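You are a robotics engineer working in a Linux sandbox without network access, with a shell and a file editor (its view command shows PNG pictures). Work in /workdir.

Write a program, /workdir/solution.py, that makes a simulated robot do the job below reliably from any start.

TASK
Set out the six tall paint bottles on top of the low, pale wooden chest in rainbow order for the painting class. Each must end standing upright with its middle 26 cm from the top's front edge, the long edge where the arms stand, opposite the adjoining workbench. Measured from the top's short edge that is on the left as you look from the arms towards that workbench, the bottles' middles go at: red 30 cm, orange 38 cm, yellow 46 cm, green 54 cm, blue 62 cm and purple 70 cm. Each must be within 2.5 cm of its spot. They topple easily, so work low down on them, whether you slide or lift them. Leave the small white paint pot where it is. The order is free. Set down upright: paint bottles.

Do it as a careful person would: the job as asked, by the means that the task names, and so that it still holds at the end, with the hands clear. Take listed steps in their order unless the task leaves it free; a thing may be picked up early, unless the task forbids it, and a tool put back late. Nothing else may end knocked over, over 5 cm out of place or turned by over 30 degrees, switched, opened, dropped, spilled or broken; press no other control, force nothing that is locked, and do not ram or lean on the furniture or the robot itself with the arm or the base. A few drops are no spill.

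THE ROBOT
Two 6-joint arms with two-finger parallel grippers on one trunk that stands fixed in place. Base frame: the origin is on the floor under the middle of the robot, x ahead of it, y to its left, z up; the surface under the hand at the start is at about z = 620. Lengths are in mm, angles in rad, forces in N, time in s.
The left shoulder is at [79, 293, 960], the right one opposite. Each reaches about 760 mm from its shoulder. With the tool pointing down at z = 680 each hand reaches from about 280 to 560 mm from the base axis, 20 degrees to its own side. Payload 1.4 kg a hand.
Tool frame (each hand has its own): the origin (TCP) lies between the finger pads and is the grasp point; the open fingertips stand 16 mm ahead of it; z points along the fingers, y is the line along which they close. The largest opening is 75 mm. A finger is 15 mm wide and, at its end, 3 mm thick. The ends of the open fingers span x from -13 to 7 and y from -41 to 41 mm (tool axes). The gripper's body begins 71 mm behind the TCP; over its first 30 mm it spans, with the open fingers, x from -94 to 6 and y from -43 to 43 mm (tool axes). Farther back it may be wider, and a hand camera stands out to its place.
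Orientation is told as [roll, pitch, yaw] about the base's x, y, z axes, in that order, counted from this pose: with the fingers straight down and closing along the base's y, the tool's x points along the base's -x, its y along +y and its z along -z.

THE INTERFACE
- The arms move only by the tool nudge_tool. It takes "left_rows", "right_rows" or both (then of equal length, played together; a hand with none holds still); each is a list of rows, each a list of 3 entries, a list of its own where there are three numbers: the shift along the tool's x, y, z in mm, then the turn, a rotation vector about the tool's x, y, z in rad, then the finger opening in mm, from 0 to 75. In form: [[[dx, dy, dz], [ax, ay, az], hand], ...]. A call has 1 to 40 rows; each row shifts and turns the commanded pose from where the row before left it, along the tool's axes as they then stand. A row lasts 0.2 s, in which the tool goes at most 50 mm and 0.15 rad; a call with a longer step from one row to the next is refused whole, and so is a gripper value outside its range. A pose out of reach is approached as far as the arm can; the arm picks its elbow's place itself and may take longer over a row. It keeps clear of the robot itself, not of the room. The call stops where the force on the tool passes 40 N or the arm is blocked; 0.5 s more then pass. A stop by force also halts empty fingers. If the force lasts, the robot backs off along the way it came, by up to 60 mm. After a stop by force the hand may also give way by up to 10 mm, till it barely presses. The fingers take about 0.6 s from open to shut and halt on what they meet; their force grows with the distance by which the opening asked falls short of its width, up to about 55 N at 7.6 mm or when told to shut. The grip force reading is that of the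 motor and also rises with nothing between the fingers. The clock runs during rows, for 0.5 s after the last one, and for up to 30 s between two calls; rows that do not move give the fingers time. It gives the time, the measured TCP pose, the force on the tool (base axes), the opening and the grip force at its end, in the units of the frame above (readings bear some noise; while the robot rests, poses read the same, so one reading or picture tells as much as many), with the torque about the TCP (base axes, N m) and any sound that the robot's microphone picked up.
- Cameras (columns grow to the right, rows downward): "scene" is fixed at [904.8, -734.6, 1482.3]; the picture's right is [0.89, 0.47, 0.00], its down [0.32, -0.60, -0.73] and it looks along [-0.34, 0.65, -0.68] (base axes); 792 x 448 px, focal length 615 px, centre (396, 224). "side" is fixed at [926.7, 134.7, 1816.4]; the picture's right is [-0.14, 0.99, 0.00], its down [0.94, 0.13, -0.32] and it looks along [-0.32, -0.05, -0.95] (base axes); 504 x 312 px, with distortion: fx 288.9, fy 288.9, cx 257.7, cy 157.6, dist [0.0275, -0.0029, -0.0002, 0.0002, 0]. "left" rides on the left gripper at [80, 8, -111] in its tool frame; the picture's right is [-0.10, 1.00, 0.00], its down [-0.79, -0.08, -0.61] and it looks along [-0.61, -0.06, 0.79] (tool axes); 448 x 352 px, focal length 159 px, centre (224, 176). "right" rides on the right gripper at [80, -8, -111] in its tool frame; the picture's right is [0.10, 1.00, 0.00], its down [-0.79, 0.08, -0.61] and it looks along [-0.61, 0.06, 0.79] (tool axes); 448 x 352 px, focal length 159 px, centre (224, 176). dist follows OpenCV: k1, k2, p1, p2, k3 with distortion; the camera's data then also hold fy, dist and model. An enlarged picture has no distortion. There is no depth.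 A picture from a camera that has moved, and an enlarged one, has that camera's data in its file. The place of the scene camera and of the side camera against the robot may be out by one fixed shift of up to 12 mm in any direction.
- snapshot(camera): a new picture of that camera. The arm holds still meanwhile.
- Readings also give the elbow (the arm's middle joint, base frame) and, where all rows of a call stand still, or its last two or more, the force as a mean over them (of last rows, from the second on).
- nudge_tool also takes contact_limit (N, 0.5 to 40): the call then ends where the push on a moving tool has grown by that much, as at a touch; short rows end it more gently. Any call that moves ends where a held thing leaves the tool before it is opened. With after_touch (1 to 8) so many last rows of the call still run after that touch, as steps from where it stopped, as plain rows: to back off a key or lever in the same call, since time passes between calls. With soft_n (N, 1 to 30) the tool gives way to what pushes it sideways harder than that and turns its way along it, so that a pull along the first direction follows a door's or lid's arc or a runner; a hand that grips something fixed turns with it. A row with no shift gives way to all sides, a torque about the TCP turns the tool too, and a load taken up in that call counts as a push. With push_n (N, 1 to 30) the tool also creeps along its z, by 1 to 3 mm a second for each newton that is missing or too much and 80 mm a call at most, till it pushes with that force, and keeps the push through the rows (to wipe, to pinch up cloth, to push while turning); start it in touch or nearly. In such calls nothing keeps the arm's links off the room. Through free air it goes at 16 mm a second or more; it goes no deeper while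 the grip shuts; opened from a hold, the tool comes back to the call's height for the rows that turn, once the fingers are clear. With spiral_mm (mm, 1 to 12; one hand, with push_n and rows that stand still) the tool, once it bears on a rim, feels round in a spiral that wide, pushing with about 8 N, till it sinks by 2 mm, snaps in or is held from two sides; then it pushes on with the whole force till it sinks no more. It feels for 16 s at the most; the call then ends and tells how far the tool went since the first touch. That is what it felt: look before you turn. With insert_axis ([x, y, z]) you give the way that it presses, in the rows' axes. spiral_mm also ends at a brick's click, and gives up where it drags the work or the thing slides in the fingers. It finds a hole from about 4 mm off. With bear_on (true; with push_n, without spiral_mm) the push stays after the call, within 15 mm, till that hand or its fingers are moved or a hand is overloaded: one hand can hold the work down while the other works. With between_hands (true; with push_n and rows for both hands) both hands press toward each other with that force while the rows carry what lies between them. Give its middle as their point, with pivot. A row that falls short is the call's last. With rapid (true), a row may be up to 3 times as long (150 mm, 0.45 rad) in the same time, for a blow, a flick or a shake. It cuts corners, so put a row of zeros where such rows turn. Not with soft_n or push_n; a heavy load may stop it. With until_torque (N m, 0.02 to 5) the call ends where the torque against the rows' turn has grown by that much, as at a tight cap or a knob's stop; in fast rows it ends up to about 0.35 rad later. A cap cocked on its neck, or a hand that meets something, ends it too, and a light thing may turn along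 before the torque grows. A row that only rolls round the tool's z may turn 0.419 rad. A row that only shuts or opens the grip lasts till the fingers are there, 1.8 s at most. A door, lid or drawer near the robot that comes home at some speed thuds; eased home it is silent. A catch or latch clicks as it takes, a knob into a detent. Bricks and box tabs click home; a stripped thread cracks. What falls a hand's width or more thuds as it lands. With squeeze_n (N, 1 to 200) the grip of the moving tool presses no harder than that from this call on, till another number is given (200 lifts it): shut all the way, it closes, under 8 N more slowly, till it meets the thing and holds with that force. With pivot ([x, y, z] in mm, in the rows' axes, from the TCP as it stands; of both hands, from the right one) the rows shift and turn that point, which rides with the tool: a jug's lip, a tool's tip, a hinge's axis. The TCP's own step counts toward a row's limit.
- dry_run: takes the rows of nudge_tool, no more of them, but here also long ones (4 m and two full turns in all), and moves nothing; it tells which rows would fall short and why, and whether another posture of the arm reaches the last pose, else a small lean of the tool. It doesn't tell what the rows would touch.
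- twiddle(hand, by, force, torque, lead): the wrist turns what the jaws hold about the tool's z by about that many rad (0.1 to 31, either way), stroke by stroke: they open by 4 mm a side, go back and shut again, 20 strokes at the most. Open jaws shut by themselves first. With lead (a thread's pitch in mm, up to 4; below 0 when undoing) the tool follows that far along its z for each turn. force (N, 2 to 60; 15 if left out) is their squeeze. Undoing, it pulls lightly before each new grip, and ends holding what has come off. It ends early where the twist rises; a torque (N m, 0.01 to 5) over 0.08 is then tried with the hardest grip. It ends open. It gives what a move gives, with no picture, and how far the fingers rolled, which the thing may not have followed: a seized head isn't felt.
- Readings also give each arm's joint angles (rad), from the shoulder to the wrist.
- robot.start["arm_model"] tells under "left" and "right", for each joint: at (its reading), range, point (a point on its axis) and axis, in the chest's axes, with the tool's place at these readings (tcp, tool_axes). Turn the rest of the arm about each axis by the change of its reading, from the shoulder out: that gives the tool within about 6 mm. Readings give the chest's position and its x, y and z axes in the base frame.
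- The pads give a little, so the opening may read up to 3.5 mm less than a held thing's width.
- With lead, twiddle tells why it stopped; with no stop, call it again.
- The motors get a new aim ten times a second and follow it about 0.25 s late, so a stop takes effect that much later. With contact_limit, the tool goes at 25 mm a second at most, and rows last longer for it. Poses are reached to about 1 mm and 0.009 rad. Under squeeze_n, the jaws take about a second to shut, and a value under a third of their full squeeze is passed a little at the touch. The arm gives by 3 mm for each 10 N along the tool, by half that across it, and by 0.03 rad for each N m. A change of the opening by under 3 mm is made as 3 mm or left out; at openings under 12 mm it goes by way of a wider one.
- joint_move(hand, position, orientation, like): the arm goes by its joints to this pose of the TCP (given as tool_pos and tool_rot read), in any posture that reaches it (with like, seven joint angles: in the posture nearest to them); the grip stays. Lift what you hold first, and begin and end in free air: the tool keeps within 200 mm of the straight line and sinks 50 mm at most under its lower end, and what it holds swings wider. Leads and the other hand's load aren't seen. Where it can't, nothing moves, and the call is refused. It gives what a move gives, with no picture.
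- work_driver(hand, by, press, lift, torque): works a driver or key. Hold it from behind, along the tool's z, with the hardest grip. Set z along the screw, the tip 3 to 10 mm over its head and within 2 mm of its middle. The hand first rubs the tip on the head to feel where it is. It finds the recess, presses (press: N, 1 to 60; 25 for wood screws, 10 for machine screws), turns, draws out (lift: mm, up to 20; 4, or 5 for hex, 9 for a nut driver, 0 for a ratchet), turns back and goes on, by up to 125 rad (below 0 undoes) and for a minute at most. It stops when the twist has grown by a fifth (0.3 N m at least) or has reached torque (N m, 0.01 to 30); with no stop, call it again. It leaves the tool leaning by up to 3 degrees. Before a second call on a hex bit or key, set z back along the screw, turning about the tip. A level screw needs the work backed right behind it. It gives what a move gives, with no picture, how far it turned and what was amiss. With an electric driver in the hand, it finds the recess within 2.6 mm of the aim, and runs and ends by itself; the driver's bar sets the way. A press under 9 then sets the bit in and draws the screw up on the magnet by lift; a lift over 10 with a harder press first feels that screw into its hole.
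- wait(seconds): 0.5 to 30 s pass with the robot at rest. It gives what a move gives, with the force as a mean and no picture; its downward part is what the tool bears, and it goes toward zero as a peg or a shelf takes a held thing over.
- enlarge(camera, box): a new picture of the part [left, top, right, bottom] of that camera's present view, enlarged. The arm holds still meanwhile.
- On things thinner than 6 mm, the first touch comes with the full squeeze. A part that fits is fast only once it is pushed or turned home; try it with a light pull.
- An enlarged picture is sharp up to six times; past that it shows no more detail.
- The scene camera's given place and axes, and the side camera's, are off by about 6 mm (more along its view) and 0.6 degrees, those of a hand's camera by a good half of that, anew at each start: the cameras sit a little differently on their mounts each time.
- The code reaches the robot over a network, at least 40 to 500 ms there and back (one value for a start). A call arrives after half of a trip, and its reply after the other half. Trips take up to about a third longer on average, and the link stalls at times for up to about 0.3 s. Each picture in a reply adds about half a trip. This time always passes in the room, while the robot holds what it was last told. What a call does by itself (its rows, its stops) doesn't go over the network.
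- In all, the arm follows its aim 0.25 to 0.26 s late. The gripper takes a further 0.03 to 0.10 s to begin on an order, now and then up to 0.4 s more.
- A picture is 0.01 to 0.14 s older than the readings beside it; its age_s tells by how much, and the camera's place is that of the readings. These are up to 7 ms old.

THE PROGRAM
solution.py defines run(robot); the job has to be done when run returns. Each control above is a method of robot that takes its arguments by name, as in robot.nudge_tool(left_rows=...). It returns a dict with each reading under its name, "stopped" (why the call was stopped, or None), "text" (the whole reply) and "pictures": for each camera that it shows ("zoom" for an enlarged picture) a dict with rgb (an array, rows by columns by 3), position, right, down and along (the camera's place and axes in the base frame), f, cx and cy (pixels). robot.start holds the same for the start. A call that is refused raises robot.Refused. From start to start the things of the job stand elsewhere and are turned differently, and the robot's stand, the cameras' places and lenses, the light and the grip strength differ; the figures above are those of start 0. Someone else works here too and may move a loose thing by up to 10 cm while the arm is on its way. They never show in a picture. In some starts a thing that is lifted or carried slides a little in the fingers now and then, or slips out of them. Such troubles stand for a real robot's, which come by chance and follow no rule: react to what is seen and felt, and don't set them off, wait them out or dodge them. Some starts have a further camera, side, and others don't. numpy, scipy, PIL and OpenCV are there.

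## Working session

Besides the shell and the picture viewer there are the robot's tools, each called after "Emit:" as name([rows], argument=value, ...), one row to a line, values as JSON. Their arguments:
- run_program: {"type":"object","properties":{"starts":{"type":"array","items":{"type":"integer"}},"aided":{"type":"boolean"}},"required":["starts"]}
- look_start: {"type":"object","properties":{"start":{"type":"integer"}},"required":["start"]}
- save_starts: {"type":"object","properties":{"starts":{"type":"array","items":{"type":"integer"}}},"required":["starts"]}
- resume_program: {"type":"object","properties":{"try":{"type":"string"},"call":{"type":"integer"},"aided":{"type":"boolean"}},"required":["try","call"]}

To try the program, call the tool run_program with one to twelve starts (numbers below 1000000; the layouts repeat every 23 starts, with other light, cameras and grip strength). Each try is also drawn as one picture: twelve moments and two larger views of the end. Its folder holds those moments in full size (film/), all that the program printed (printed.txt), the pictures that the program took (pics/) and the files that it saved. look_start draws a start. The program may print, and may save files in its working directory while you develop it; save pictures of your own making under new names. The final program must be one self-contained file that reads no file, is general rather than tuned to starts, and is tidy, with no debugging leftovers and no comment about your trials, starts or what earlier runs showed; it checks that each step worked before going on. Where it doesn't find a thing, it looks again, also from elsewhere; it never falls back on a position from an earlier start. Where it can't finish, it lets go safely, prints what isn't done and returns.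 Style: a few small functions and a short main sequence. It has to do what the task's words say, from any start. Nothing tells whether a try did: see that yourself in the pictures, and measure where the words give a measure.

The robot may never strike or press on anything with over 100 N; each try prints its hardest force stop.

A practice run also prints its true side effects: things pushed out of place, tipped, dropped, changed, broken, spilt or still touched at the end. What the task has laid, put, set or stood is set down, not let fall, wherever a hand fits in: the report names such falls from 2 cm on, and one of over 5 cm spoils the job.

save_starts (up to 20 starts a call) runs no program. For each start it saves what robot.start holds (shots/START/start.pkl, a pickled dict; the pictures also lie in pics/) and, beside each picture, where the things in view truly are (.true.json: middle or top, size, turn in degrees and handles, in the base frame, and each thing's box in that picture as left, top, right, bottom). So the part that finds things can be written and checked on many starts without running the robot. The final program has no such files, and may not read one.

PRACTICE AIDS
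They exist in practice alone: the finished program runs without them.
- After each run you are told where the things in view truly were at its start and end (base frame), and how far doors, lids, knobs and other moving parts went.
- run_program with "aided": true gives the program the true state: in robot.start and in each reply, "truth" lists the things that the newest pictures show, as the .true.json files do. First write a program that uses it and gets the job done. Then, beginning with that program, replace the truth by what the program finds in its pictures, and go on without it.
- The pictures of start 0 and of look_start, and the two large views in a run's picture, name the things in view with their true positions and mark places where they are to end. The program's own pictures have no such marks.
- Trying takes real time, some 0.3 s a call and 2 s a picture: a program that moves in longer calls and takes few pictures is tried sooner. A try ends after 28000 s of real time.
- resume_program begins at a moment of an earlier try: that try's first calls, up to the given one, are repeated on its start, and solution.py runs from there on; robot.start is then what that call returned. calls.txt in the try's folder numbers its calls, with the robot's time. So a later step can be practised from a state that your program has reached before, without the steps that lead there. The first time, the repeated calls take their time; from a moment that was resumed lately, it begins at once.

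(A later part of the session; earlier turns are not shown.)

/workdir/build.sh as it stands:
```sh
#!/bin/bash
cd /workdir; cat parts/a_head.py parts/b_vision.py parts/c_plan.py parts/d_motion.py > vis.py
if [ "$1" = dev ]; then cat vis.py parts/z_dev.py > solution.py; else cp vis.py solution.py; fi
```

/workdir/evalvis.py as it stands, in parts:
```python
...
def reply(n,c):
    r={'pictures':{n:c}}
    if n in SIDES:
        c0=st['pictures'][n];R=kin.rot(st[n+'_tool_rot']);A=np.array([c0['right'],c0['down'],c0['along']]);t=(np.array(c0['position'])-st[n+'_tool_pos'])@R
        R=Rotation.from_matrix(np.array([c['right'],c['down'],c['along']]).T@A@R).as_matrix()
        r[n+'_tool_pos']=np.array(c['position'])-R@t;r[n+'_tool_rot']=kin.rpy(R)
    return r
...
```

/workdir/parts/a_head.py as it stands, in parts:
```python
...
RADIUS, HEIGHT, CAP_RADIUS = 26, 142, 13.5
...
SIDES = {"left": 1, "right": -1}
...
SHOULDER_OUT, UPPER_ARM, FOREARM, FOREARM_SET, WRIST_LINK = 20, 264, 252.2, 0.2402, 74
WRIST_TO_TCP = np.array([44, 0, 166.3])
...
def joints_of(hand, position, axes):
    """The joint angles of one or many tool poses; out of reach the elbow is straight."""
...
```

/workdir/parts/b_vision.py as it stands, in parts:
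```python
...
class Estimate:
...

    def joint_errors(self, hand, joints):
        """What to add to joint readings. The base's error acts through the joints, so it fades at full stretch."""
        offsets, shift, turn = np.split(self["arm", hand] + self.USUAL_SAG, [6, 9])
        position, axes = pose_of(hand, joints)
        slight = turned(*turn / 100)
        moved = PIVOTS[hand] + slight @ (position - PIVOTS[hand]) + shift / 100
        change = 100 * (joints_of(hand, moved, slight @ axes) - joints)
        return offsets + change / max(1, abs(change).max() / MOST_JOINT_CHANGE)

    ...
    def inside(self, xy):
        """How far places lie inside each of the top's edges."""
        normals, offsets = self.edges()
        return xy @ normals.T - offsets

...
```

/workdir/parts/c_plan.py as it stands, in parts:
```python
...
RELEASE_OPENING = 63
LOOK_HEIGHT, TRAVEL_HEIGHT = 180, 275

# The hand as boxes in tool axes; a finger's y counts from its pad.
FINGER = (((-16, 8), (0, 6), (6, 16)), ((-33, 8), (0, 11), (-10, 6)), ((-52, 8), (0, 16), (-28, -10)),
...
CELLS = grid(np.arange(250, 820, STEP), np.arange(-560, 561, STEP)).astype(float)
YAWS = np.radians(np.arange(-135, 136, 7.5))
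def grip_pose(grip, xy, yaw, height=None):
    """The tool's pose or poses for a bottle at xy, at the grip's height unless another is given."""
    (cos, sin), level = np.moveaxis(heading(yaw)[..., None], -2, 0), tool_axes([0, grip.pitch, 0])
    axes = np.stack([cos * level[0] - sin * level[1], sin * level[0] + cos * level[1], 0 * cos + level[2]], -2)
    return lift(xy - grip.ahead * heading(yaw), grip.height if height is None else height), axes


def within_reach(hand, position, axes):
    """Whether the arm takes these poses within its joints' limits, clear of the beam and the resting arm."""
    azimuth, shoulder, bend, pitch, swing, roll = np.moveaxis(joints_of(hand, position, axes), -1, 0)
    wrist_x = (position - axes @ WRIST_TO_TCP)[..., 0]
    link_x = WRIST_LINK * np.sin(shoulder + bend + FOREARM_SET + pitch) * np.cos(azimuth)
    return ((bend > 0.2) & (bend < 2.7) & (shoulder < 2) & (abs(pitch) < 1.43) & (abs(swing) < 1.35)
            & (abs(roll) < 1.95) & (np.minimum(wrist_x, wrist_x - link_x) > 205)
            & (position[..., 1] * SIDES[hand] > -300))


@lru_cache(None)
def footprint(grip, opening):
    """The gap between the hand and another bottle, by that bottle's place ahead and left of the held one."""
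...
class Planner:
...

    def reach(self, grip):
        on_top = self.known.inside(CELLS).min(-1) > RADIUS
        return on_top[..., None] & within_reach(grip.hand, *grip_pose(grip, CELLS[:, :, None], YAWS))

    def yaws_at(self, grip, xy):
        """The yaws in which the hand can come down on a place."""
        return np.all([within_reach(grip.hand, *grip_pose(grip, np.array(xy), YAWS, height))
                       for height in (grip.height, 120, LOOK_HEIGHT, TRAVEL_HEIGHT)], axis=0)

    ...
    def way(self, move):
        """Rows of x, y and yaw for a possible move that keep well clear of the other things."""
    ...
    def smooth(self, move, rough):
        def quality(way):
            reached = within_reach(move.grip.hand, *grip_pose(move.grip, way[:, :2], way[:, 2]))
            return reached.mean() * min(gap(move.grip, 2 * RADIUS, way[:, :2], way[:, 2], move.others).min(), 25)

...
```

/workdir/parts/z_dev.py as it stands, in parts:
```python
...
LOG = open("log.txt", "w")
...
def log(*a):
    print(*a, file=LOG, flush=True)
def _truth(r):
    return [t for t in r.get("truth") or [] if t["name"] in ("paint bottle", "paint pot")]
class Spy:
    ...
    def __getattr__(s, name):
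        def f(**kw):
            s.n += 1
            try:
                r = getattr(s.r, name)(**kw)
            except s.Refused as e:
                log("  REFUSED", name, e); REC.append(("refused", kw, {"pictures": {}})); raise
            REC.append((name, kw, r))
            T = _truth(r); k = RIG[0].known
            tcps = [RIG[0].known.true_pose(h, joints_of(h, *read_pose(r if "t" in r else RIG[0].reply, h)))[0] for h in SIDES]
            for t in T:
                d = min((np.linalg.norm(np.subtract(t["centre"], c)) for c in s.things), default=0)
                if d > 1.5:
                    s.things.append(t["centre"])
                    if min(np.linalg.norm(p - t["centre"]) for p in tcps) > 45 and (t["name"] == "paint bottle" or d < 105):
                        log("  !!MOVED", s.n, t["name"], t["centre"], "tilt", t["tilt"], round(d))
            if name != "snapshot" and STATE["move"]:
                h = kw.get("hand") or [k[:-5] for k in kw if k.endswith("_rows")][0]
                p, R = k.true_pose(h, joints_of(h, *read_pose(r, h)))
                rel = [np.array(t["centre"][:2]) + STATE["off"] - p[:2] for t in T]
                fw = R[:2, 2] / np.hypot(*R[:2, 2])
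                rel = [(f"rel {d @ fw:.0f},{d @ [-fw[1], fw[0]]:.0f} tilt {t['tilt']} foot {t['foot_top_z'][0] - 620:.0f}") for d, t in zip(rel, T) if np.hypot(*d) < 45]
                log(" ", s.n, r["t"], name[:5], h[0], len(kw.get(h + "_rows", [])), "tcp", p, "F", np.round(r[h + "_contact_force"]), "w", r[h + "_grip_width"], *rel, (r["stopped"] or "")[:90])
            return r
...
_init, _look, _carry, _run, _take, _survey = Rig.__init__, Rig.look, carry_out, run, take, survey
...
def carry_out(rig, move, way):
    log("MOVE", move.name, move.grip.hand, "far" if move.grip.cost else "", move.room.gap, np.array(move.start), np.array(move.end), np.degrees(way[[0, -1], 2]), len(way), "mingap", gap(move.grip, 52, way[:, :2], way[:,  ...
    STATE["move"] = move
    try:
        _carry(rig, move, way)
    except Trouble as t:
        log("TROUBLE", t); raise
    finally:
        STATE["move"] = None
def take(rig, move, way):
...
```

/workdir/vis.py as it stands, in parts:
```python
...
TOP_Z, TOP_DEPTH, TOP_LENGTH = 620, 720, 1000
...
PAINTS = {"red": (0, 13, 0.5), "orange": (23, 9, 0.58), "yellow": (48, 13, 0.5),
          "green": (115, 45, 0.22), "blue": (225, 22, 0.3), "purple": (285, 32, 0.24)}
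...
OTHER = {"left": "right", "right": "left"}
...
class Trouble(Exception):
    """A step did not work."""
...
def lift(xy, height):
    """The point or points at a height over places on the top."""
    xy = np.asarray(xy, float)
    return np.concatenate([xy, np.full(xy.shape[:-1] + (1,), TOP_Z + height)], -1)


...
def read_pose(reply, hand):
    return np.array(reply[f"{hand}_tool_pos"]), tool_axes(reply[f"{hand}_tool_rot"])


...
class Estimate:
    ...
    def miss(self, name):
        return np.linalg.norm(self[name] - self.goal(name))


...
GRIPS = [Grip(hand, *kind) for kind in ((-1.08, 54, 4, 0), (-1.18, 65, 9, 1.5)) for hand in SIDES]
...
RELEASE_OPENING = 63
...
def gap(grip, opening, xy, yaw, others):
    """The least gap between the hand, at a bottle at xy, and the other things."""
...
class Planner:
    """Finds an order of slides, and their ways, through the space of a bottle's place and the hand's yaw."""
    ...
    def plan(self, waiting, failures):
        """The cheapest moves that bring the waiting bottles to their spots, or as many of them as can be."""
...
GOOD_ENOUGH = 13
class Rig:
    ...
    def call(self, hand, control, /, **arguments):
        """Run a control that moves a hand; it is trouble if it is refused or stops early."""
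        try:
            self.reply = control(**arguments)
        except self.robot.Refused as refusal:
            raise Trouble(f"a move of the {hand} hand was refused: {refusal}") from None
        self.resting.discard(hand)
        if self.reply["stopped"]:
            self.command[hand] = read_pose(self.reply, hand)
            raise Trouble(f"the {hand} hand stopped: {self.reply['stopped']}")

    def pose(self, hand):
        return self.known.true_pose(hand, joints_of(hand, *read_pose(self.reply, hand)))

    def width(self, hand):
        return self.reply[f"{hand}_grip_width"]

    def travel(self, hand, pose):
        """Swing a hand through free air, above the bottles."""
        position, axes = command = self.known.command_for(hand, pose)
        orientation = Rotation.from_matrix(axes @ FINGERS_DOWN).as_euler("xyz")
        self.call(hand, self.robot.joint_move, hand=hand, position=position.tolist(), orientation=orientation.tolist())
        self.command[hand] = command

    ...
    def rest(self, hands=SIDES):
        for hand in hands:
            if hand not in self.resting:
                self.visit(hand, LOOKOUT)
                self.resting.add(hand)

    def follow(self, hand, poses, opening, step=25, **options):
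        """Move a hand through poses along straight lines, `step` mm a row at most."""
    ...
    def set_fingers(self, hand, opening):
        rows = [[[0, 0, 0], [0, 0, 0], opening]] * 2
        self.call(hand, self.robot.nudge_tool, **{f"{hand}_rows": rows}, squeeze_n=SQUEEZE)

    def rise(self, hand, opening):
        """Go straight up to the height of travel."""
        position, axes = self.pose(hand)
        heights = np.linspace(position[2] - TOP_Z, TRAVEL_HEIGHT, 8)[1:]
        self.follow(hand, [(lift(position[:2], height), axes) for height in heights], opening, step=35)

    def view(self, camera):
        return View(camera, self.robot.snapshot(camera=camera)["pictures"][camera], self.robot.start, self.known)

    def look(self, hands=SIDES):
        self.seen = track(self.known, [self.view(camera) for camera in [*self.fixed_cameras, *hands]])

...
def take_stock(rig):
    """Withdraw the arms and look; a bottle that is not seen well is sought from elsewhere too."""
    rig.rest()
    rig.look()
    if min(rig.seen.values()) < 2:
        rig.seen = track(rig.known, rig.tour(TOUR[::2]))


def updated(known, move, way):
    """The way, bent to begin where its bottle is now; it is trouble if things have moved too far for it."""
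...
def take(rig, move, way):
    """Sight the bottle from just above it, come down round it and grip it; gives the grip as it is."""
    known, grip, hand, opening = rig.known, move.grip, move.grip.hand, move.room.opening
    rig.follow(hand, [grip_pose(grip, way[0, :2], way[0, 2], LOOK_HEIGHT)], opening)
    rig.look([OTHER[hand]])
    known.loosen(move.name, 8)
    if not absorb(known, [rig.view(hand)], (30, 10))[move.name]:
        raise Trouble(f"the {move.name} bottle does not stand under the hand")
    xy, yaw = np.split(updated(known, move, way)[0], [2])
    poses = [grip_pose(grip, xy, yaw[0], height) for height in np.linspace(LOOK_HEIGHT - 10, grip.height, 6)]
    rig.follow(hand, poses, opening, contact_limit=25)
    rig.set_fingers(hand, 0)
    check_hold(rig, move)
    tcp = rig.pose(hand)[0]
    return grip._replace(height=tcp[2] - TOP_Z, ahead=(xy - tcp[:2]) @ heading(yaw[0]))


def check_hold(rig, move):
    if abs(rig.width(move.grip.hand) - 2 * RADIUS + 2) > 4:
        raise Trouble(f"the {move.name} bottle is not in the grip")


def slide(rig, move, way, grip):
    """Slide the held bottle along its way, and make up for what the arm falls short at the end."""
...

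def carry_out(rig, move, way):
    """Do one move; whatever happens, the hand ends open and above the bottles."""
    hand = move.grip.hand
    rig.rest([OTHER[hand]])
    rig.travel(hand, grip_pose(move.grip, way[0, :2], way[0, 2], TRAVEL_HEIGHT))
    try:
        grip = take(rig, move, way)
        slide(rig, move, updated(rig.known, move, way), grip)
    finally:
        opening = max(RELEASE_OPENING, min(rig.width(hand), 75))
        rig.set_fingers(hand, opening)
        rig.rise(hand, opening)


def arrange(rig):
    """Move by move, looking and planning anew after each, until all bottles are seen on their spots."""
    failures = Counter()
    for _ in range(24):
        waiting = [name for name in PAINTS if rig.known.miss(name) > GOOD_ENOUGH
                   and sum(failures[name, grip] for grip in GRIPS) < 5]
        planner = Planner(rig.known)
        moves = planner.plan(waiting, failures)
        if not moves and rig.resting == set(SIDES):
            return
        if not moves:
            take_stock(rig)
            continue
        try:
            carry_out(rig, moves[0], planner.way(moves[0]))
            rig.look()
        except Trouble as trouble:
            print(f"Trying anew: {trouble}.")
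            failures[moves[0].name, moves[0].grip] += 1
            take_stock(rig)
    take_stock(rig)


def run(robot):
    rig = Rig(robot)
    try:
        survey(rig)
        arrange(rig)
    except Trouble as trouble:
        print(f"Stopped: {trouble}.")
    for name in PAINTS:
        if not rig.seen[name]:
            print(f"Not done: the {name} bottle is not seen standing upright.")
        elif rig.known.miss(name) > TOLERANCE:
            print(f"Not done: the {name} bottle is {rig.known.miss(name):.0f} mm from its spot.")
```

```bash
cd /workdir && python - <<'E'
import re
p='parts/c_plan.py'; s=open(p).read()
old=s[s.index('def within_reach'):s.index('@lru_cache(None)\ndef footprint')]
s=s.replace(old,'')
s=s.replace('''    def reach(self, grip):
        on_top = self.known.inside(CELLS).min(-1) > RADIUS
        return on_top[..., None] & within_reach(grip.hand, *grip_pose(grip, CELLS[:, :, None], YAWS))
''','''    def within_reach(self, grip, xy, yaw, height=None):
        """Whether the arm takes these grips within its joints' limits, clear of the beam and the resting arm."""
        position, axes = grip_pose(grip, xy, yaw, height)
        azimuth, shoulder, bend, pitch, swing, roll = np.moveaxis(joints_of(grip.hand, position, axes), -1, 0)
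        wrist_x = (position - axes @ WRIST_TO_TCP)[..., 0] - max(0, self.known.base_shift(grip.hand)[0])
        link_x = WRIST_LINK * np.sin(shoulder + bend + FOREARM_SET + pitch) * np.cos(azimuth)
        return ((bend > 0.2) & (bend < 2.7) & (shoulder < 2) & (abs(pitch) < 1.43) & (abs(swing) < 1.35)
                & (abs(roll) < 1.95) & (np.minimum(wrist_x, wrist_x - link_x) > CLEAR_OF_BEAM)
                & (position[..., 1] * SIDES[grip.hand] > -300))

    def reach(self, grip):
        on_top = self.known.inside(CELLS).min(-1) > RADIUS
        return on_top[..., None] & self.within_reach(grip, CELLS[:, :, None], YAWS)
''')
s=s.replace('''        return np.all([within_reach(grip.hand, *grip_pose(grip, np.array(xy), YAWS, height))
''','''        return np.all([self.within_reach(grip, np.array(xy), YAWS, height)
''')
s=s.replace('within_reach(move.grip.hand, *grip_pose(move.grip, way[:, :2], way[:, 2]))','self.within_reach(move.grip, way[:, :2], way[:, 2])')
s=s.replace('LOOK_HEIGHT, TRAVEL_HEIGHT = 180, 275\n','LOOK_HEIGHT, TRAVEL_HEIGHT = 180, 275\nCLEAR_OF_BEAM = 226\n')
open(p,'w').write(s)
p='parts/a_head.py'
for p in ('parts/a_head.py','parts/b_vision.py'):
    s=open(p).read()
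    if 'def joint_errors' in s:
        s=s.replace('''    def joint_errors(self''','''    def base_shift(self, hand):
        return self["arm", hand][6:9]

    def joint_errors(self''')
        open(p,'w').write(s)
E
./build.sh dev && python evalplan.py 1
```

```text
0 OK rL12/29(33) oL12/26(17) yL12/18(29) gL12/15(18) bR12/28(12) pR5/16(22) 2.1 0.1
1 OK yL12/35(35) gR12/22(38) bR12/28(7) pR12/27(55) oL12/28(14) rL12/28(16) 0.6 0.1
2 OK rL12/30(40) oR12/28(17) yL12/18(9) gR12/28(23) bR12/28(33) pR12/28(7) 0.3 0.1
3 OK yL12/45(29) oL12/28(19) rL12/22(23) gR12/15(53) bR12/26(14) pR8/19(25) 0.7 0.1
4 OK rL5/13(12) oL12/25(13) yL12/18(39) gR12/26(19) bR12/28(16) pR12/28(16) 0.6 0.1
5 OK rL12/31(35) oR12/19(19) yL12/15(13) gR12/28(19) bR12/28(24) pR12/28(9) 0.3 0.1
6 OK rL12/18(11) oL12/18(12) yL12/15(41) gR12/28(19) bR12/28(19) pR12/26(29) 0.3 0.1
7 OK rL12/39(19) oL12/21(18) yL12/18(25) gR12/28(11) bR12/28(16) pR12/28(14) 0.3 0.1
8 OK rL12/26(18) oL12/18(40) yL12/18(42) gR12/26(24) bR12/28(13) pR12/22(34) 0.3 0.1
9 OK rL12/29(16) oL12/16(19) yR12/19(53) gR12/21(7) bR12/28(13) pR12/28(24) 0.3 0.1
10 OK pL12/44(28) bL12/15(12) gL12/27(10) yL12/28(34) oL12/28(24) rL12/28(13) 0.7 0.1
11 OK rL12/22(29) oL12/26(6) yL12/21(25) gL12/15(20) bR12/26(29) pR12/28(8) 0.3 0.1
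12 OK gL12/39(8) bR12/28(21) rL12/24P(11) pR12/27(46) yL12/28(22) oL12/28(10) rL12/28(19) 3.9 0.2
13 OK yL12/100(11) oL12/28(17) rL12/28(30) gR12/26(15) bR12/28(13) pR12/28(20) 0.4 0.2
14 OK bL12/43(8) pR12/19(39) gL12/28(10) yL12/28(31) oL12/28(16) rL12/28(23) 0.7 0.1
15 OK yL12/22(31) oL12/28(16) rL12/28(14) gR12/15(8) bR12/26(8) pR12/24(10) 0.6 0.1
16 OK rL12/32(32) oL12/23(23) yL12/21(13) gL12/15(22) bR12/28(26) pR12/28(18) 0.3 0.1
17 OK yL12/30(40) gR12/25(12) bR12/28(18) pR12/24(35) oL8/8(21) rL12/28(7) 0.6 0.1
18 OK oL12/100(8) rL12/14(30) yL12/21(24) gL12/15(19) bR12/27(19) pR12/28(6) 0.6 0.1
19 OK bR12/48(8) pR12/26(23) rL12/33P(13) gL12/23(12) yL12/28(9) oL12/28(22) rL12/28(24) 3.3 0.1
20 OK rL12/74(10) oL12/21(28) yL12/18(23) gR12/28(8) bR12/28(15) pR12/26(31) 0.3 0.1
21 OK oL12/32(21) rL12/28(47) yL12/18(10) gR12/28(13) bR12/28(22) pR12/28(20) 0.5 0.1
22 OK rL12/27(49) oR12/28(21) yL12/15(10) gR12/28(25) bR12/28(26) pR12/28(15) 0.4 0.1
```

```bash
cd /workdir && python - <<'E'
p='parts/d_motion.py'; s=open(p).read()
def rep(a,b):
    global s
    assert s.count(a)==1,(a,s.count(a))
    s=s.replace(a,b)
rep('''it is trouble if it is refused or stops early."""''','''it is trouble if it is refused, stops or falls short."""''')
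rep('''        if self.reply["stopped"]:
            self.command[hand] = read_pose(self.reply, hand)
            raise Trouble(f"the {hand} hand stopped: {self.reply['stopped']}")
''','''        if self.reply["stopped"] or f"{hand} hand out of reach" in self.reply["text"]:
            self.command[hand] = read_pose(self.reply, hand)
            raise Trouble(f"the {hand} hand stopped: {self.reply['stopped'] or 'out of reach'}")
''')
rep(s[s.index('    def rise(self'):s.index('    def view(self')],'''    def withdraw(self, hand, opening):
        """Let go and rise straight up to the height of travel; a hand that can't tries a little farther out."""
        position, axes = self.pose(hand)
        for out in (0, 6, 12):
            try:
                if self.width(hand) < opening - 3:
                    self.set_fingers(hand, opening)
                heights = np.arange(TRAVEL_HEIGHT, self.pose(hand)[0][2] - TOP_Z + 15, -30)[::-1]
                poses = [(lift(position[:2] + (out, 0), height), axes) for height in heights]
                return self.follow(hand, poses, max(opening, min(self.width(hand), 75)), step=35)
            except Trouble as trouble:
                print(f"Withdrawing anew: {trouble}.")
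        raise Trouble(f"the {hand} hand can't be lifted clear")

''')
rep('''    rig.set_fingers(hand, 0)
    check_hold(rig, move)
    tcp = rig.pose(hand)[0]
''','''    rig.set_fingers(hand, 0)
    check_hold(rig, move)
    tcp = rig.pose(hand)[0]
''')
rep(s[s.index('def carry_out('):s.index('def run(')],'''def carry_out(rig, move, way):
    """Do one move and tell whether it worked; either way, the hand ends open and above the bottles."""
    hand = move.grip.hand
    try:
        rig.rest([OTHER[hand]])
        rig.travel(hand, grip_pose(move.grip, way[0, :2], way[0, 2], TRAVEL_HEIGHT))
        grip = take(rig, move, way)
        rig.look([OTHER[hand]])
        slide(rig, move, updated(rig.known, move, way), grip)
    except Trouble as trouble:
        print(f"Trying anew: {trouble}.")
        rig.withdraw(hand, RELEASE_OPENING)
        return False
    roomy = [opening for opening in (69, 75) if gap(grip, opening, way[-1, :2], way[-1, 2], move.others) >= 10]
    rig.withdraw(hand, max([RELEASE_OPENING, *roomy]))
    return True


def arrange(rig):
    """Move by move, looking and planning anew after each, until a last look finds nothing more to do."""
    failures, checked = Counter(), False
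    for _ in range(30):
        waiting = [name for name in PAINTS if rig.seen[name] and rig.known.miss(name) > GOOD_ENOUGH
                   and sum(failures[name, grip] for grip in GRIPS) < 5]
        planner = Planner(rig.known)
        moves = planner.plan(waiting, failures)
        if not moves and checked:
            return
        if moves and carry_out(rig, moves[0], planner.way(moves[0])):
            rig.look()
            checked = False
        else:
            failures.update((move.name, move.grip) for move in moves[:1])
            take_stock(rig)
            checked = True
    take_stock(rig)


''')
s=s.replace('gap(grip, opening, way[-1, :2], way[-1, 2], move.others) >= 10','gap(move.grip, opening, way[-1, :2], way[-1, 2], move.others) >= 10')
open(p,'w').write(s)
p='parts/z_dev.py'; s=open(p).read()
rep('''    try:
        _carry(rig, move, way)
    except Trouble as t:
        log("TROUBLE", t); raise
''','''    try:
        return _carry(rig, move, way)
''')
rep('''def _truth(r):''','''_print = print
def print(*a, **k):
    _print(*a, **k)
    if not k: _print("TROUBLE", *a, file=LOG, flush=True)
def _truth(r):''')
rep('if d > 1.5:','if d > 1.5:\n                    pot_new = t["name"] == "paint pot" and not getattr(s, "__dict__").setdefault("pot", False)\n                    s.pot = s.__dict__.get("pot") or t["name"] == "paint pot"')
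rep('''(t["name"] == "paint bottle" or d < 105):''','''not pot_new and d > 3:''')
rep('(r["stopped"] or "")[:90])','(r["stopped"] or "")[:90], *[r[k] for k in r if "out of reach" in k])')
open(p,'w').write(s)
E
./build.sh dev && sed -n '/^def carry_out/,/^def run/p' vis.py | awk 'length>120'
```

```text
(no output)
```

Emit:
run_program(starts=[2,19,106,107,108,110,111,112,103,98,99,100], aided=true)

```text
start 2: the program ran to its end; ended at 209 s after 148 calls; force stops 0; side effects: none; picture: runs/015_start2/film.png
truly, at the start (base frame, mm): paint bottle middle [398.0, -143.0, 691.0], turned -48.0 degrees; plan chest top top [600.0, -10.0, 620.0], turned -90.0 degrees; paint bottle middle [583.0, -58.0, 691.0], turned 66.0 degrees; paint bottle middle [415.0, -24.0, 691.0], turned 7.0 degrees; paint bottle middle [405.0, -272.0, 691.0], turned -65.0 degrees; paint bottle middle [369.0, -456.0, 691.0], turned -138.0 degrees; paint bottle middle [554.0, -271.0, 691.0], turned -35.0 degrees; top plan chest drawer middle [531.0, -10.0, 532.0], slid to 0.0 (shut 0.0, open 613.0)
truly, at the end (base frame, mm): paint bottle middle [499.0, 187.0, 691.0], turned -115.0 degrees; plan chest top top [600.0, -10.0, 620.0], turned -90.0 degrees; paint bottle middle [505.0, 103.0, 691.0], turned 95.0 degrees; paint bottle middle [504.0, 31.0, 691.0], turned 7.0 degrees; paint bottle middle [504.0, -48.0, 691.0], turned -51.0 degrees; paint bottle middle [499.0, -140.0, 691.0], turned -117.0 degrees; paint bottle middle [501.0, -210.0, 691.0], turned -35.0 degrees
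truly, parts that move: top plan chest drawer slides from 0 (shut) to 613 (open) mm: 0 at the start, 0 to 0 on the way, 0 at the end

start 19: the program ran to its end; ended at 505 s after 394 calls; force stops 0; side effects: none; picture: runs/015_start19/film.png
truly, at the start (base frame, mm): paint bottle middle [454.0, 2.0, 691.0], turned -134.0 degrees; plan chest top top [600.0, -10.0, 620.0], turned -90.0 degrees; paint bottle middle [726.0, 140.0, 691.0], turned 151.0 degrees; paint bottle middle [421.0, 123.0, 691.0], turned 166.0 degrees; paint bottle middle [386.0, -102.0, 691.0], turned -95.0 degrees; paint bottle middle [493.0, -209.0, 691.0], turned 71.0 degrees; paint bottle middle [641.0, -70.0, 691.0], turned 153.0 degrees; top plan chest drawer middle [531.0, -10.0, 532.0], slid to 0.0 (shut 0.0, open 613.0)
truly, at the end (base frame, mm): paint bottle middle [501.0, 189.0, 691.0], turned 120.0 degrees; plan chest top top [600.0, -10.0, 620.0], turned -90.0 degrees; paint bottle middle [504.0, 121.0, 691.0], turned 126.0 degrees; paint bottle middle [503.0, 34.0, 691.0], turned 167.0 degrees; paint bottle middle [498.0, -53.0, 691.0], turned -90.0 degrees; paint bottle middle [504.0, -131.0, 691.0], turned 70.0 degrees; paint bottle middle [503.0, -207.0, 691.0], turned 152.0 degrees
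truly, parts that move: top plan chest drawer slides from 0 (shut) to 613 (open) mm: 0 at the start, 0 to 0 on the way, 0 at the end; second plan chest drawer slides from 0 (shut) to 613 (open) mm: 0 at the start, 0 to 0 on the way, 0 at the end

start 106: the program ran to its end; ended at 173 s after 147 calls; force stops 0; side effects: none; picture: runs/015_start106/film.png
truly, at the start (base frame, mm): paint bottle middle [275.0, 191.0, 691.0], turned 114.0 degrees; plan chest top top [600.0, -10.0, 620.0], turned -90.0 degrees; paint bottle middle [500.0, 271.0, 691.0], turned 64.0 degrees; paint bottle middle [308.0, 346.0, 691.0], turned -151.0 degrees; paint bottle middle [402.0, 7.0, 691.0], turned -4.0 degrees; paint bottle middle [427.0, -104.0, 691.0], turned -151.0 degrees; paint bottle middle [585.0, -74.0, 691.0], turned -2.0 degrees
truly, at the end (base frame, mm): paint bottle middle [505.0, 187.0, 691.0], turned 113.0 degrees; plan chest top top [600.0, -10.0, 620.0], turned -90.0 degrees; paint bottle middle [502.0, 113.0, 691.0], turned 63.0 degrees; paint bottle middle [504.0, 31.0, 691.0], turned -150.0 degrees; paint bottle middle [506.0, -51.0, 691.0], turned -3.0 degrees; paint bottle middle [507.0, -124.0, 691.0], turned 113.0 degrees; paint bottle middle [502.0, -207.0, 691.0], turned -1.0 degrees
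truly, parts that move: top plan chest drawer slides from 0 (shut) to 613 (open) mm: 0 at the start, 0 to 0 on the way, 0 at the end; second plan chest drawer slides from 0 (shut) to 613 (open) mm: 0 at the start, 0 to 0 on the way, 0 at the end

start 107: the program ran to its end; ended at 208 s after 147 calls; force stops 0; side effects: none; picture: runs/015_start107/film.png
truly, at the start (base frame, mm): paint bottle middle [372.0, 115.0, 691.0], turned -128.0 degrees; plan chest top top [600.0, -10.0, 620.0], turned -90.0 degrees; paint bottle middle [666.0, 203.0, 691.0], turned -6.0 degrees; paint bottle middle [309.0, 218.0, 691.0], turned 15.0 degrees; paint bottle middle [428.0, -14.0, 691.0], turned -176.0 degrees; paint bottle middle [423.0, -200.0, 691.0], turned -136.0 degrees; paint bottle middle [591.0, -161.0, 691.0], turned -36.0 degrees; top plan chest drawer middle [531.0, -10.0, 532.0], slid to 0.0 (shut 0.0, open 613.0)
truly, at the end (base frame, mm): paint bottle middle [502.0, 185.0, 691.0], turned -128.0 degrees; plan chest top top [600.0, -10.0, 620.0], turned -90.0 degrees; paint bottle middle [502.0, 112.0, 691.0], turned -15.0 degrees; paint bottle middle [506.0, 30.0, 691.0], turned -6.0 degrees; paint bottle middle [507.0, -51.0, 691.0], turned -168.0 degrees; paint bottle middle [504.0, -132.0, 691.0], turned -136.0 degrees; paint bottle middle [505.0, -207.0, 691.0], turned -28.0 degrees
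truly, parts that move: top plan chest drawer slides from 0 (shut) to 613 (open) mm: 0 at the start, 0 to 0 on the way, 0 at the end; second plan chest drawer slides from 0 (shut) to 613 (open) mm: 0 at the start, 0 to 0 on the way, 0 at the end; third plan chest drawer slides from 0 (shut) to 613 (open) mm: 0 at the start, 0 to 0 on the way, 0 at the end

start 108: the program ran to its end; ended at 237 s after 147 calls; force stops 0; side effects: none; picture: runs/015_start108/film.png
truly, at the start (base frame, mm): paint bottle middle [313.0, -76.0, 691.0], turned -156.0 degrees; plan chest top top [600.0, 40.0, 620.0], turned -90.0 degrees; paint bottle middle [617.0, -52.0, 691.0], turned 164.0 degrees; paint bottle middle [414.0, -46.0, 691.0], turned -132.0 degrees; paint bottle middle [456.0, -212.0, 691.0], turned 40.0 degrees; paint bottle middle [325.0, -333.0, 691.0], turned -58.0 degrees; paint bottle middle [671.0, -314.0, 691.0], turned -99.0 degrees; top plan chest drawer middle [531.0, 40.0, 532.0], slid to 0.0 (shut 0.0, open 613.0); second plan chest drawer middle [531.0, 40.0, 431.0], slid to 0.0 (shut 0.0, open 613.0)
truly, at the end (base frame, mm): paint bottle middle [502.0, 239.0, 691.0], turned -164.0 degrees; plan chest top top [600.0, 40.0, 620.0], turned -90.0 degrees; paint bottle middle [500.0, 157.0, 691.0], turned -107.0 degrees; paint bottle middle [501.0, 80.0, 691.0], turned -112.0 degrees; paint bottle middle [507.0, 0.0, 691.0], turned 39.0 degrees; paint bottle middle [506.0, -78.0, 691.0], turned -59.0 degrees; paint bottle middle [503.0, -163.0, 691.0], turned -92.0 degrees
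truly, parts that move: top plan chest drawer slides from 0 (shut) to 613 (open) mm: 0 at the start, 0 to 0 on the way, 0 at the end; second plan chest drawer slides from 0 (shut) to 613 (open) mm: 0 at the start, 0 to 0 on the way, 0 at the end

start 110: the program ran to its end; ended at 221 s after 148 calls; force stops 0; side effects: none; picture: runs/015_start110/film.png
truly, at the start (base frame, mm): paint bottle middle [362.0, 3.0, 691.0], turned 163.0 degrees; plan chest top top [600.0, 40.0, 620.0], turned -90.0 degrees; paint bottle middle [589.0, 202.0, 691.0], turned 44.0 degrees; paint bottle middle [318.0, 147.0, 691.0], turned 37.0 degrees; paint bottle middle [317.0, -142.0, 691.0], turned 125.0 degrees; paint bottle middle [455.0, -265.0, 691.0], turned -168.0 degrees; paint bottle middle [552.0, -211.0, 691.0], turned -139.0 degrees; top plan chest drawer middle [531.0, 40.0, 532.0], slid to 0.0 (shut 0.0, open 613.0)
truly, at the end (base frame, mm): paint bottle middle [504.0, 242.0, 691.0], turned -158.0 degrees; plan chest top top [600.0, 40.0, 620.0], turned -90.0 degrees; paint bottle middle [506.0, 162.0, 691.0], turned 46.0 degrees; paint bottle middle [505.0, 82.0, 691.0], turned 172.0 degrees; paint bottle middle [502.0, 1.0, 691.0], turned -125.0 degrees; paint bottle middle [507.0, -78.0, 691.0], turned -167.0 degrees; paint bottle middle [502.0, -160.0, 691.0], turned -141.0 degrees
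truly, parts that move: top plan chest drawer slides from 0 (shut) to 613 (open) mm: 0 at the start, 0 to 0 on the way, 0 at the end; second plan chest drawer slides from 0 (shut) to 613 (open) mm: 0 at the start, 0 to 0 on the way, 0 at the end

start 111: the program ran to its end; ended at 244 s after 166 calls; force stops 0; side effects: none; picture: runs/015_start111/film.png
truly, at the start (base frame, mm): paint bottle middle [454.0, 2.0, 691.0], turned -134.0 degrees; plan chest top top [600.0, -10.0, 620.0], turned -90.0 degrees; paint bottle middle [726.0, 140.0, 691.0], turned 151.0 degrees; paint bottle middle [421.0, 123.0, 691.0], turned 166.0 degrees; paint bottle middle [386.0, -102.0, 691.0], turned -95.0 degrees; paint bottle middle [493.0, -209.0, 691.0], turned 71.0 degrees; paint bottle middle [641.0, -70.0, 691.0], turned 153.0 degrees; top plan chest drawer middle [531.0, -10.0, 532.0], slid to 0.0 (shut 0.0, open 613.0)
truly, at the end (base frame, mm): paint bottle middle [502.0, 187.0, 691.0], turned 167.0 degrees; plan chest top top [600.0, -10.0, 620.0], turned -90.0 degrees; paint bottle middle [501.0, 113.0, 691.0], turned 123.0 degrees; paint bottle middle [503.0, 29.0, 691.0], turned 167.0 degrees; paint bottle middle [499.0, -56.0, 691.0], turned -89.0 degrees; paint bottle middle [501.0, -134.0, 691.0], turned 69.0 degrees; paint bottle middle [499.0, -207.0, 691.0], turned 168.0 degrees
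truly, parts that move: top plan chest drawer slides from 0 (shut) to 613 (open) mm: 0 at the start, 0 to 0 on the way, 0 at the end; second plan chest drawer slides from 0 (shut) to 613 (open) mm: 0 at the start, 0 to 0 on the way, 0 at the end

start 112: the program ran to its end; ended at 186 s after 147 calls; force stops 0; side effects: none; picture: runs/015_start112/film.png
truly, at the start (base frame, mm): paint bottle middle [485.0, 92.0, 691.0], turned -166.0 degrees; plan chest top top [600.0, -10.0, 620.0], turned -90.0 degrees; paint bottle middle [683.0, 111.0, 691.0], turned 156.0 degrees; paint bottle middle [340.0, 198.0, 691.0], turned -14.0 degrees; paint bottle middle [462.0, -126.0, 691.0], turned -35.0 degrees; paint bottle middle [491.0, -274.0, 691.0], turned -68.0 degrees; paint bottle middle [629.0, 13.0, 691.0], turned -56.0 degrees; top plan chest drawer middle [531.0, -10.0, 532.0], slid to 0.0 (shut 0.0, open 613.0)
truly, at the end (base frame, mm): paint bottle middle [502.0, 189.0, 691.0], turned -166.0 degrees; plan chest top top [600.0, -10.0, 620.0], turned -90.0 degrees; paint bottle middle [501.0, 103.0, 691.0], turned -99.0 degrees; paint bottle middle [503.0, 24.0, 691.0], turned -15.0 degrees; paint bottle middle [500.0, -57.0, 691.0], turned -19.0 degrees; paint bottle middle [506.0, -130.0, 691.0], turned -69.0 degrees; paint bottle middle [503.0, -209.0, 691.0], turned -64.0 degrees
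truly, parts that move: top plan chest drawer slides from 0 (shut) to 613 (open) mm: 0 at the start, 0 to 0 on the way, 0 at the end; second plan chest drawer slides from 0 (shut) to 613 (open) mm: 0 at the start, 0 to 0 on the way, 0 at the end

start 103: the program ran to its end; ended at 183 s after 149 calls; force stops 0; side effects: none; picture: runs/015_start103/film.png
truly, at the start (base frame, mm): paint bottle middle [304.0, 2.0, 691.0], turned 124.0 degrees; plan chest top top [600.0, 40.0, 620.0], turned -90.0 degrees; paint bottle middle [556.0, 109.0, 691.0], turned 81.0 degrees; paint bottle middle [284.0, 128.0, 691.0], turned 109.0 degrees; paint bottle middle [355.0, -193.0, 691.0], turned -8.0 degrees; paint bottle middle [443.0, -361.0, 691.0], turned -108.0 degrees; paint bottle middle [572.0, -166.0, 691.0], turned 108.0 degrees; top plan chest drawer middle [531.0, 40.0, 532.0], slid to 0.0 (shut 0.0, open 613.0)
truly, at the end (base frame, mm): paint bottle middle [507.0, 239.0, 691.0], turned 103.0 degrees; plan chest top top [600.0, 40.0, 620.0], turned -90.0 degrees; paint bottle middle [504.0, 159.0, 691.0], turned 87.0 degrees; paint bottle middle [502.0, 78.0, 691.0], turned -111.0 degrees; paint bottle middle [504.0, 1.0, 691.0], turned -8.0 degrees; paint bottle middle [505.0, -78.0, 691.0], turned -108.0 degrees; paint bottle middle [504.0, -158.0, 691.0], turned 108.0 degrees
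truly, parts that move: top plan chest drawer slides from 0 (shut) to 613 (open) mm: 0 at the start, 0 to 0 on the way, 0 at the end; second plan chest drawer slides from 0 (shut) to 613 (open) mm: 0 at the start, 0 to 0 on the way, 0 at the end; third plan chest drawer slides from 0 (shut) to 613 (open) mm: 0 at the start, 0 to 0 on the way, 0 at the end

start 98: the program ran to its end; ended at 182 s after 150 calls; force stops 0; side effects: none; picture: runs/015_start98/film.png
truly, at the start (base frame, mm): paint bottle middle [510.0, 37.0, 691.0], turned 69.0 degrees; plan chest top top [600.0, -60.0, 620.0], turned -90.0 degrees; paint bottle middle [620.0, 100.0, 691.0], turned 150.0 degrees; paint bottle middle [418.0, 180.0, 691.0], turned 125.0 degrees; paint bottle middle [313.0, 7.0, 691.0], turned 157.0 degrees; paint bottle middle [308.0, -178.0, 691.0], turned -169.0 degrees; paint bottle middle [621.0, -59.0, 691.0], turned -128.0 degrees; top plan chest drawer middle [531.0, -60.0, 532.0], slid to 0.0 (shut 0.0, open 613.0)
truly, at the end (base frame, mm): paint bottle middle [500.0, 133.0, 691.0], turned 84.0 degrees; plan chest top top [600.0, -60.0, 620.0], turned -90.0 degrees; paint bottle middle [504.0, 62.0, 691.0], turned 164.0 degrees; paint bottle middle [501.0, -23.0, 691.0], turned -137.0 degrees; paint bottle middle [501.0, -94.0, 691.0], turned 135.0 degrees; paint bottle middle [504.0, -178.0, 691.0], turned -169.0 degrees; paint bottle middle [501.0, -259.0, 691.0], turned -143.0 degrees
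truly, parts that move: top plan chest drawer slides from 0 (shut) to 613 (open) mm: 0 at the start, 0 to 0 on the way, 0 at the end; second plan chest drawer slides from 0 (shut) to 613 (open) mm: 0 at the start, 0 to 0 on the way, 0 at the end

start 99: the program ran to its end; ended at 207 s after 147 calls; force stops 0; side effects: none; picture: runs/015_start99/film.png
truly, at the start (base frame, mm): paint bottle middle [436.0, 0.0, 691.0], turned 93.0 degrees; plan chest top top [600.0, -10.0, 620.0], turned -90.0 degrees; paint bottle middle [685.0, 150.0, 691.0], turned -126.0 degrees; paint bottle middle [353.0, 216.0, 691.0], turned -163.0 degrees; paint bottle middle [487.0, -158.0, 691.0], turned -75.0 degrees; paint bottle middle [346.0, -283.0, 691.0], turned -152.0 degrees; paint bottle middle [638.0, -185.0, 691.0], turned 90.0 degrees; top plan chest drawer middle [531.0, -10.0, 532.0], slid to 0.0 (shut 0.0, open 613.0)
truly, at the end (base frame, mm): paint bottle middle [502.0, 188.0, 691.0], turned 92.0 degrees; plan chest top top [600.0, -10.0, 620.0], turned -90.0 degrees; paint bottle middle [502.0, 112.0, 691.0], turned -104.0 degrees; paint bottle middle [503.0, 29.0, 691.0], turned -163.0 degrees; paint bottle middle [500.0, -55.0, 691.0], turned -46.0 degrees; paint bottle middle [506.0, -130.0, 691.0], turned -155.0 degrees; paint bottle middle [500.0, -211.0, 691.0], turned 89.0 degrees
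truly, parts that move: top plan chest drawer slides from 0 (shut) to 613 (open) mm: 0 at the start, 0 to 0 on the way, 0 at the end; second plan chest drawer slides from 0 (shut) to 613 (open) mm: 0 at the start, 0 to 0 on the way, 0 at the end

start 100: the program ran to its end; ended at 202 s after 163 calls; force stops 0; side effects: none; picture: runs/015_start100/film.png
truly, at the start (base frame, mm): paint bottle middle [328.0, 148.0, 691.0], turned 4.0 degrees; plan chest top top [600.0, -10.0, 620.0], turned -90.0 degrees; paint bottle middle [568.0, 247.0, 691.0], turned -9.0 degrees; paint bottle middle [402.0, 302.0, 691.0], turned -124.0 degrees; paint bottle middle [271.0, -20.0, 691.0], turned 165.0 degrees; paint bottle middle [377.0, -200.0, 691.0], turned 97.0 degrees; paint bottle middle [617.0, 41.0, 691.0], turned -18.0 degrees
truly, at the end (base frame, mm): paint bottle middle [505.0, 195.0, 691.0], turned -27.0 degrees; plan chest top top [600.0, -10.0, 620.0], turned -90.0 degrees; paint bottle middle [503.0, 109.0, 691.0], turned 67.0 degrees; paint bottle middle [504.0, 30.0, 691.0], turned -118.0 degrees; paint bottle middle [502.0, -54.0, 691.0], turned -77.0 degrees; paint bottle middle [504.0, -128.0, 691.0], turned 96.0 degrees; paint bottle middle [502.0, -211.0, 691.0], turned -26.0 degrees
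truly, parts that move: top plan chest drawer slides from 0 (shut) to 613 (open) mm: 0 at the start, 0 to 0 on the way, 0 at the end; second plan chest drawer slides from 0 (shut) to 613 (open) mm: 0 at the start, 0 to 0 on the way, 0 at the end
Trying anew: the left hand stopped: stopped in row 1 (left hand): the arm was blocked; the commanded pose is now the measured one.
```

```bash
cd /workdir; grep MOVE runs/015_start19/log.txt | cut -c1-140; grep -n '!!MOVED\|TROUBLE\|REFUSED\|short by' runs/015_*/log.txt | cut -c1-170; grep -B9 -A6 TROUBLE runs/015_start100/log.txt | cut -c1-220
```

```text
MOVE blue right  12 [ 494.1 -209.3] [ 502.6 -130.6] [82.5 82.5] 7 mingap 48
MOVE purple right  12 [641.9 -70.7] [ 501.6 -210. ] [67.5 67.5] 22 mingap 25
MOVE red left  12 [454.6   2.5] [320.  30.] [ -7.5 -82.5] 13 mingap 29
MOVE green left  12 [ 387.2 -101.4] [501.5 -50.5] [-112.5 -105. ] 12 mingap 26
MOVE yellow left  12 [427.2 120.1] [507.7  27.5] [-97.5 -97.5] 10 mingap 31
MOVE orange left  12 [732.9 135.6] [507.7 107.6] [-37.5 -67.5] 23 mingap 24
MOVE red left  12 [324.5  25.4] [507.2 187.5] [-82.5 -82.5] 24 mingap 17
MOVE red left  12 [509.7 189.9] [360. 410.] [-75. -45.] 23 mingap 15
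MOVE red left  12 [359.  410.9] [507.  187.8] [-45.  -82.5] 23 mingap 17
MOVE red left  12 [507.  188.8] [360. 410.] [-82.5 -45. ] 23 mingap 15
MOVE red left  12 [358.8 407.6] [507.  188.2] [-52.5 -75. ] 22 mingap 17
MOVE red left  12 [505.7 192. ] [360. 410.] [-60. -45.] 22 mingap 17
MOVE red left  12 [358.7 409.2] [507.1 188.4] [-52.5 -75. ] 22 mingap 17
MOVE red left  12 [504.3 194.3] [360. 410.] [-60. -45.] 22 mingap 20
MOVE red left  12 [357. 407.] [507.2 188.4] [-52.5 -75. ] 22 mingap 17
MOVE red left  12 [506.4 192. ] [360. 410.] [-60. -45.] 22 mingap 17
MOVE red left  12 [357.  405.6] [507.4 188.7] [-52.5 -75. ] 22 mingap 17
MOVE red left  12 [504.9 192. ] [360. 410.] [-60. -45.] 22 mingap 18
MOVE red left  12 [356.9 408.6] [507.5 188.8] [-52.5 -82.5] 22 mingap 18
runs/015_start100/log.txt:8:TROUBLE Trying anew: the left hand stopped: stopped in row 1 (left hand): the arm was blocked; the commanded pose is now the measured one.
runs/015_start2/log.txt:28:  !!MOVED 63 paint bottle [505.0, 103.0, 691.0] tilt 0 3
look 27 seen 998799 jump [0. 0. 0. 0. 0. 0.] miss [178. 155. 292. 232. 143. 278.] pot [784.  48.] off [ 3.1 -4.4] err [1. 1. 2. 1. 3. 0.]
MOVE red left  12 [331.1 144.4] [504.9 183.9] [37.5 37.5] 17 mingap 38
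  28 28.5 joint l 0 tcp [327.  141.5 895.5] F [-0.  3.  1.] w 74.9 rel 5,-1 tilt 0 foot 0 
  29 29.8 nudge l 4 tcp [328.6 139.  803.5] F [0. 0. 4.] w 74.9 rel 5,2 tilt 0 foot 0 
look 32 seen 332233 jump [0. 1. 2. 1. 1. 0.] miss [177. 154. 291. 231. 143. 278.] pot [784.  48.] off [ 3.  -4.7] err [1. 1. 1. 1. 4. 0.]
  34 36.4 nudge l 6 tcp [327.9 139.  675.9] F [0. 3. 5.] w 74.9 rel 5,2 tilt 0 foot 0 
  35 37.2 nudge l 2 tcp [328.1 138.8 675.8] F [-0.  1.  0.] w 62.9 rel 5,2 tilt 0 foot 0 stopped in row 1 (left hand): the arm was blocked; the commanded pose is now the measured 
TROUBLE Trying anew: the left hand stopped: stopped in row 1 (left hand): the arm was blocked; the commanded pose is now the measured one.
  36 39.3 nudge l 8 tcp [325.1 142.8 890.5] F [ 1.  0. -3.] w 62.9 rel 5,-3 tilt 0 foot 0 
look 41 seen 443344 jump [1. 1. 0. 1. 0. 1.] miss [178. 155. 291. 231. 143. 278.] pot [784.  48.] off [ 2.6 -5.2] err [1. 1. 1. 1. 3. 1.]
MOVE red right  12 [330.5 143.9] [504.1 183.5] [105.  75.] 17 mingap 32
  42 44.3 joint r 0 tcp [330.9 139.8 898.5] F [ 0. -1.  3.] w 74.9 rel 3,-1 tilt 0 foot 0 
  43 45.7 nudge r 4 tcp [334.4 141.9 806.9] F [-1.  1.  3.] w 74.9 rel 2,3 tilt 0 foot 0 
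look 46 seen 232233 jump [1. 0. 0. 1. 0. 0.] miss [178. 154. 291. 232. 144. 278.] pot [784.  48.] off [ 3.  -5.3] err [2. 1. 1. 2. 3. 0.]
```

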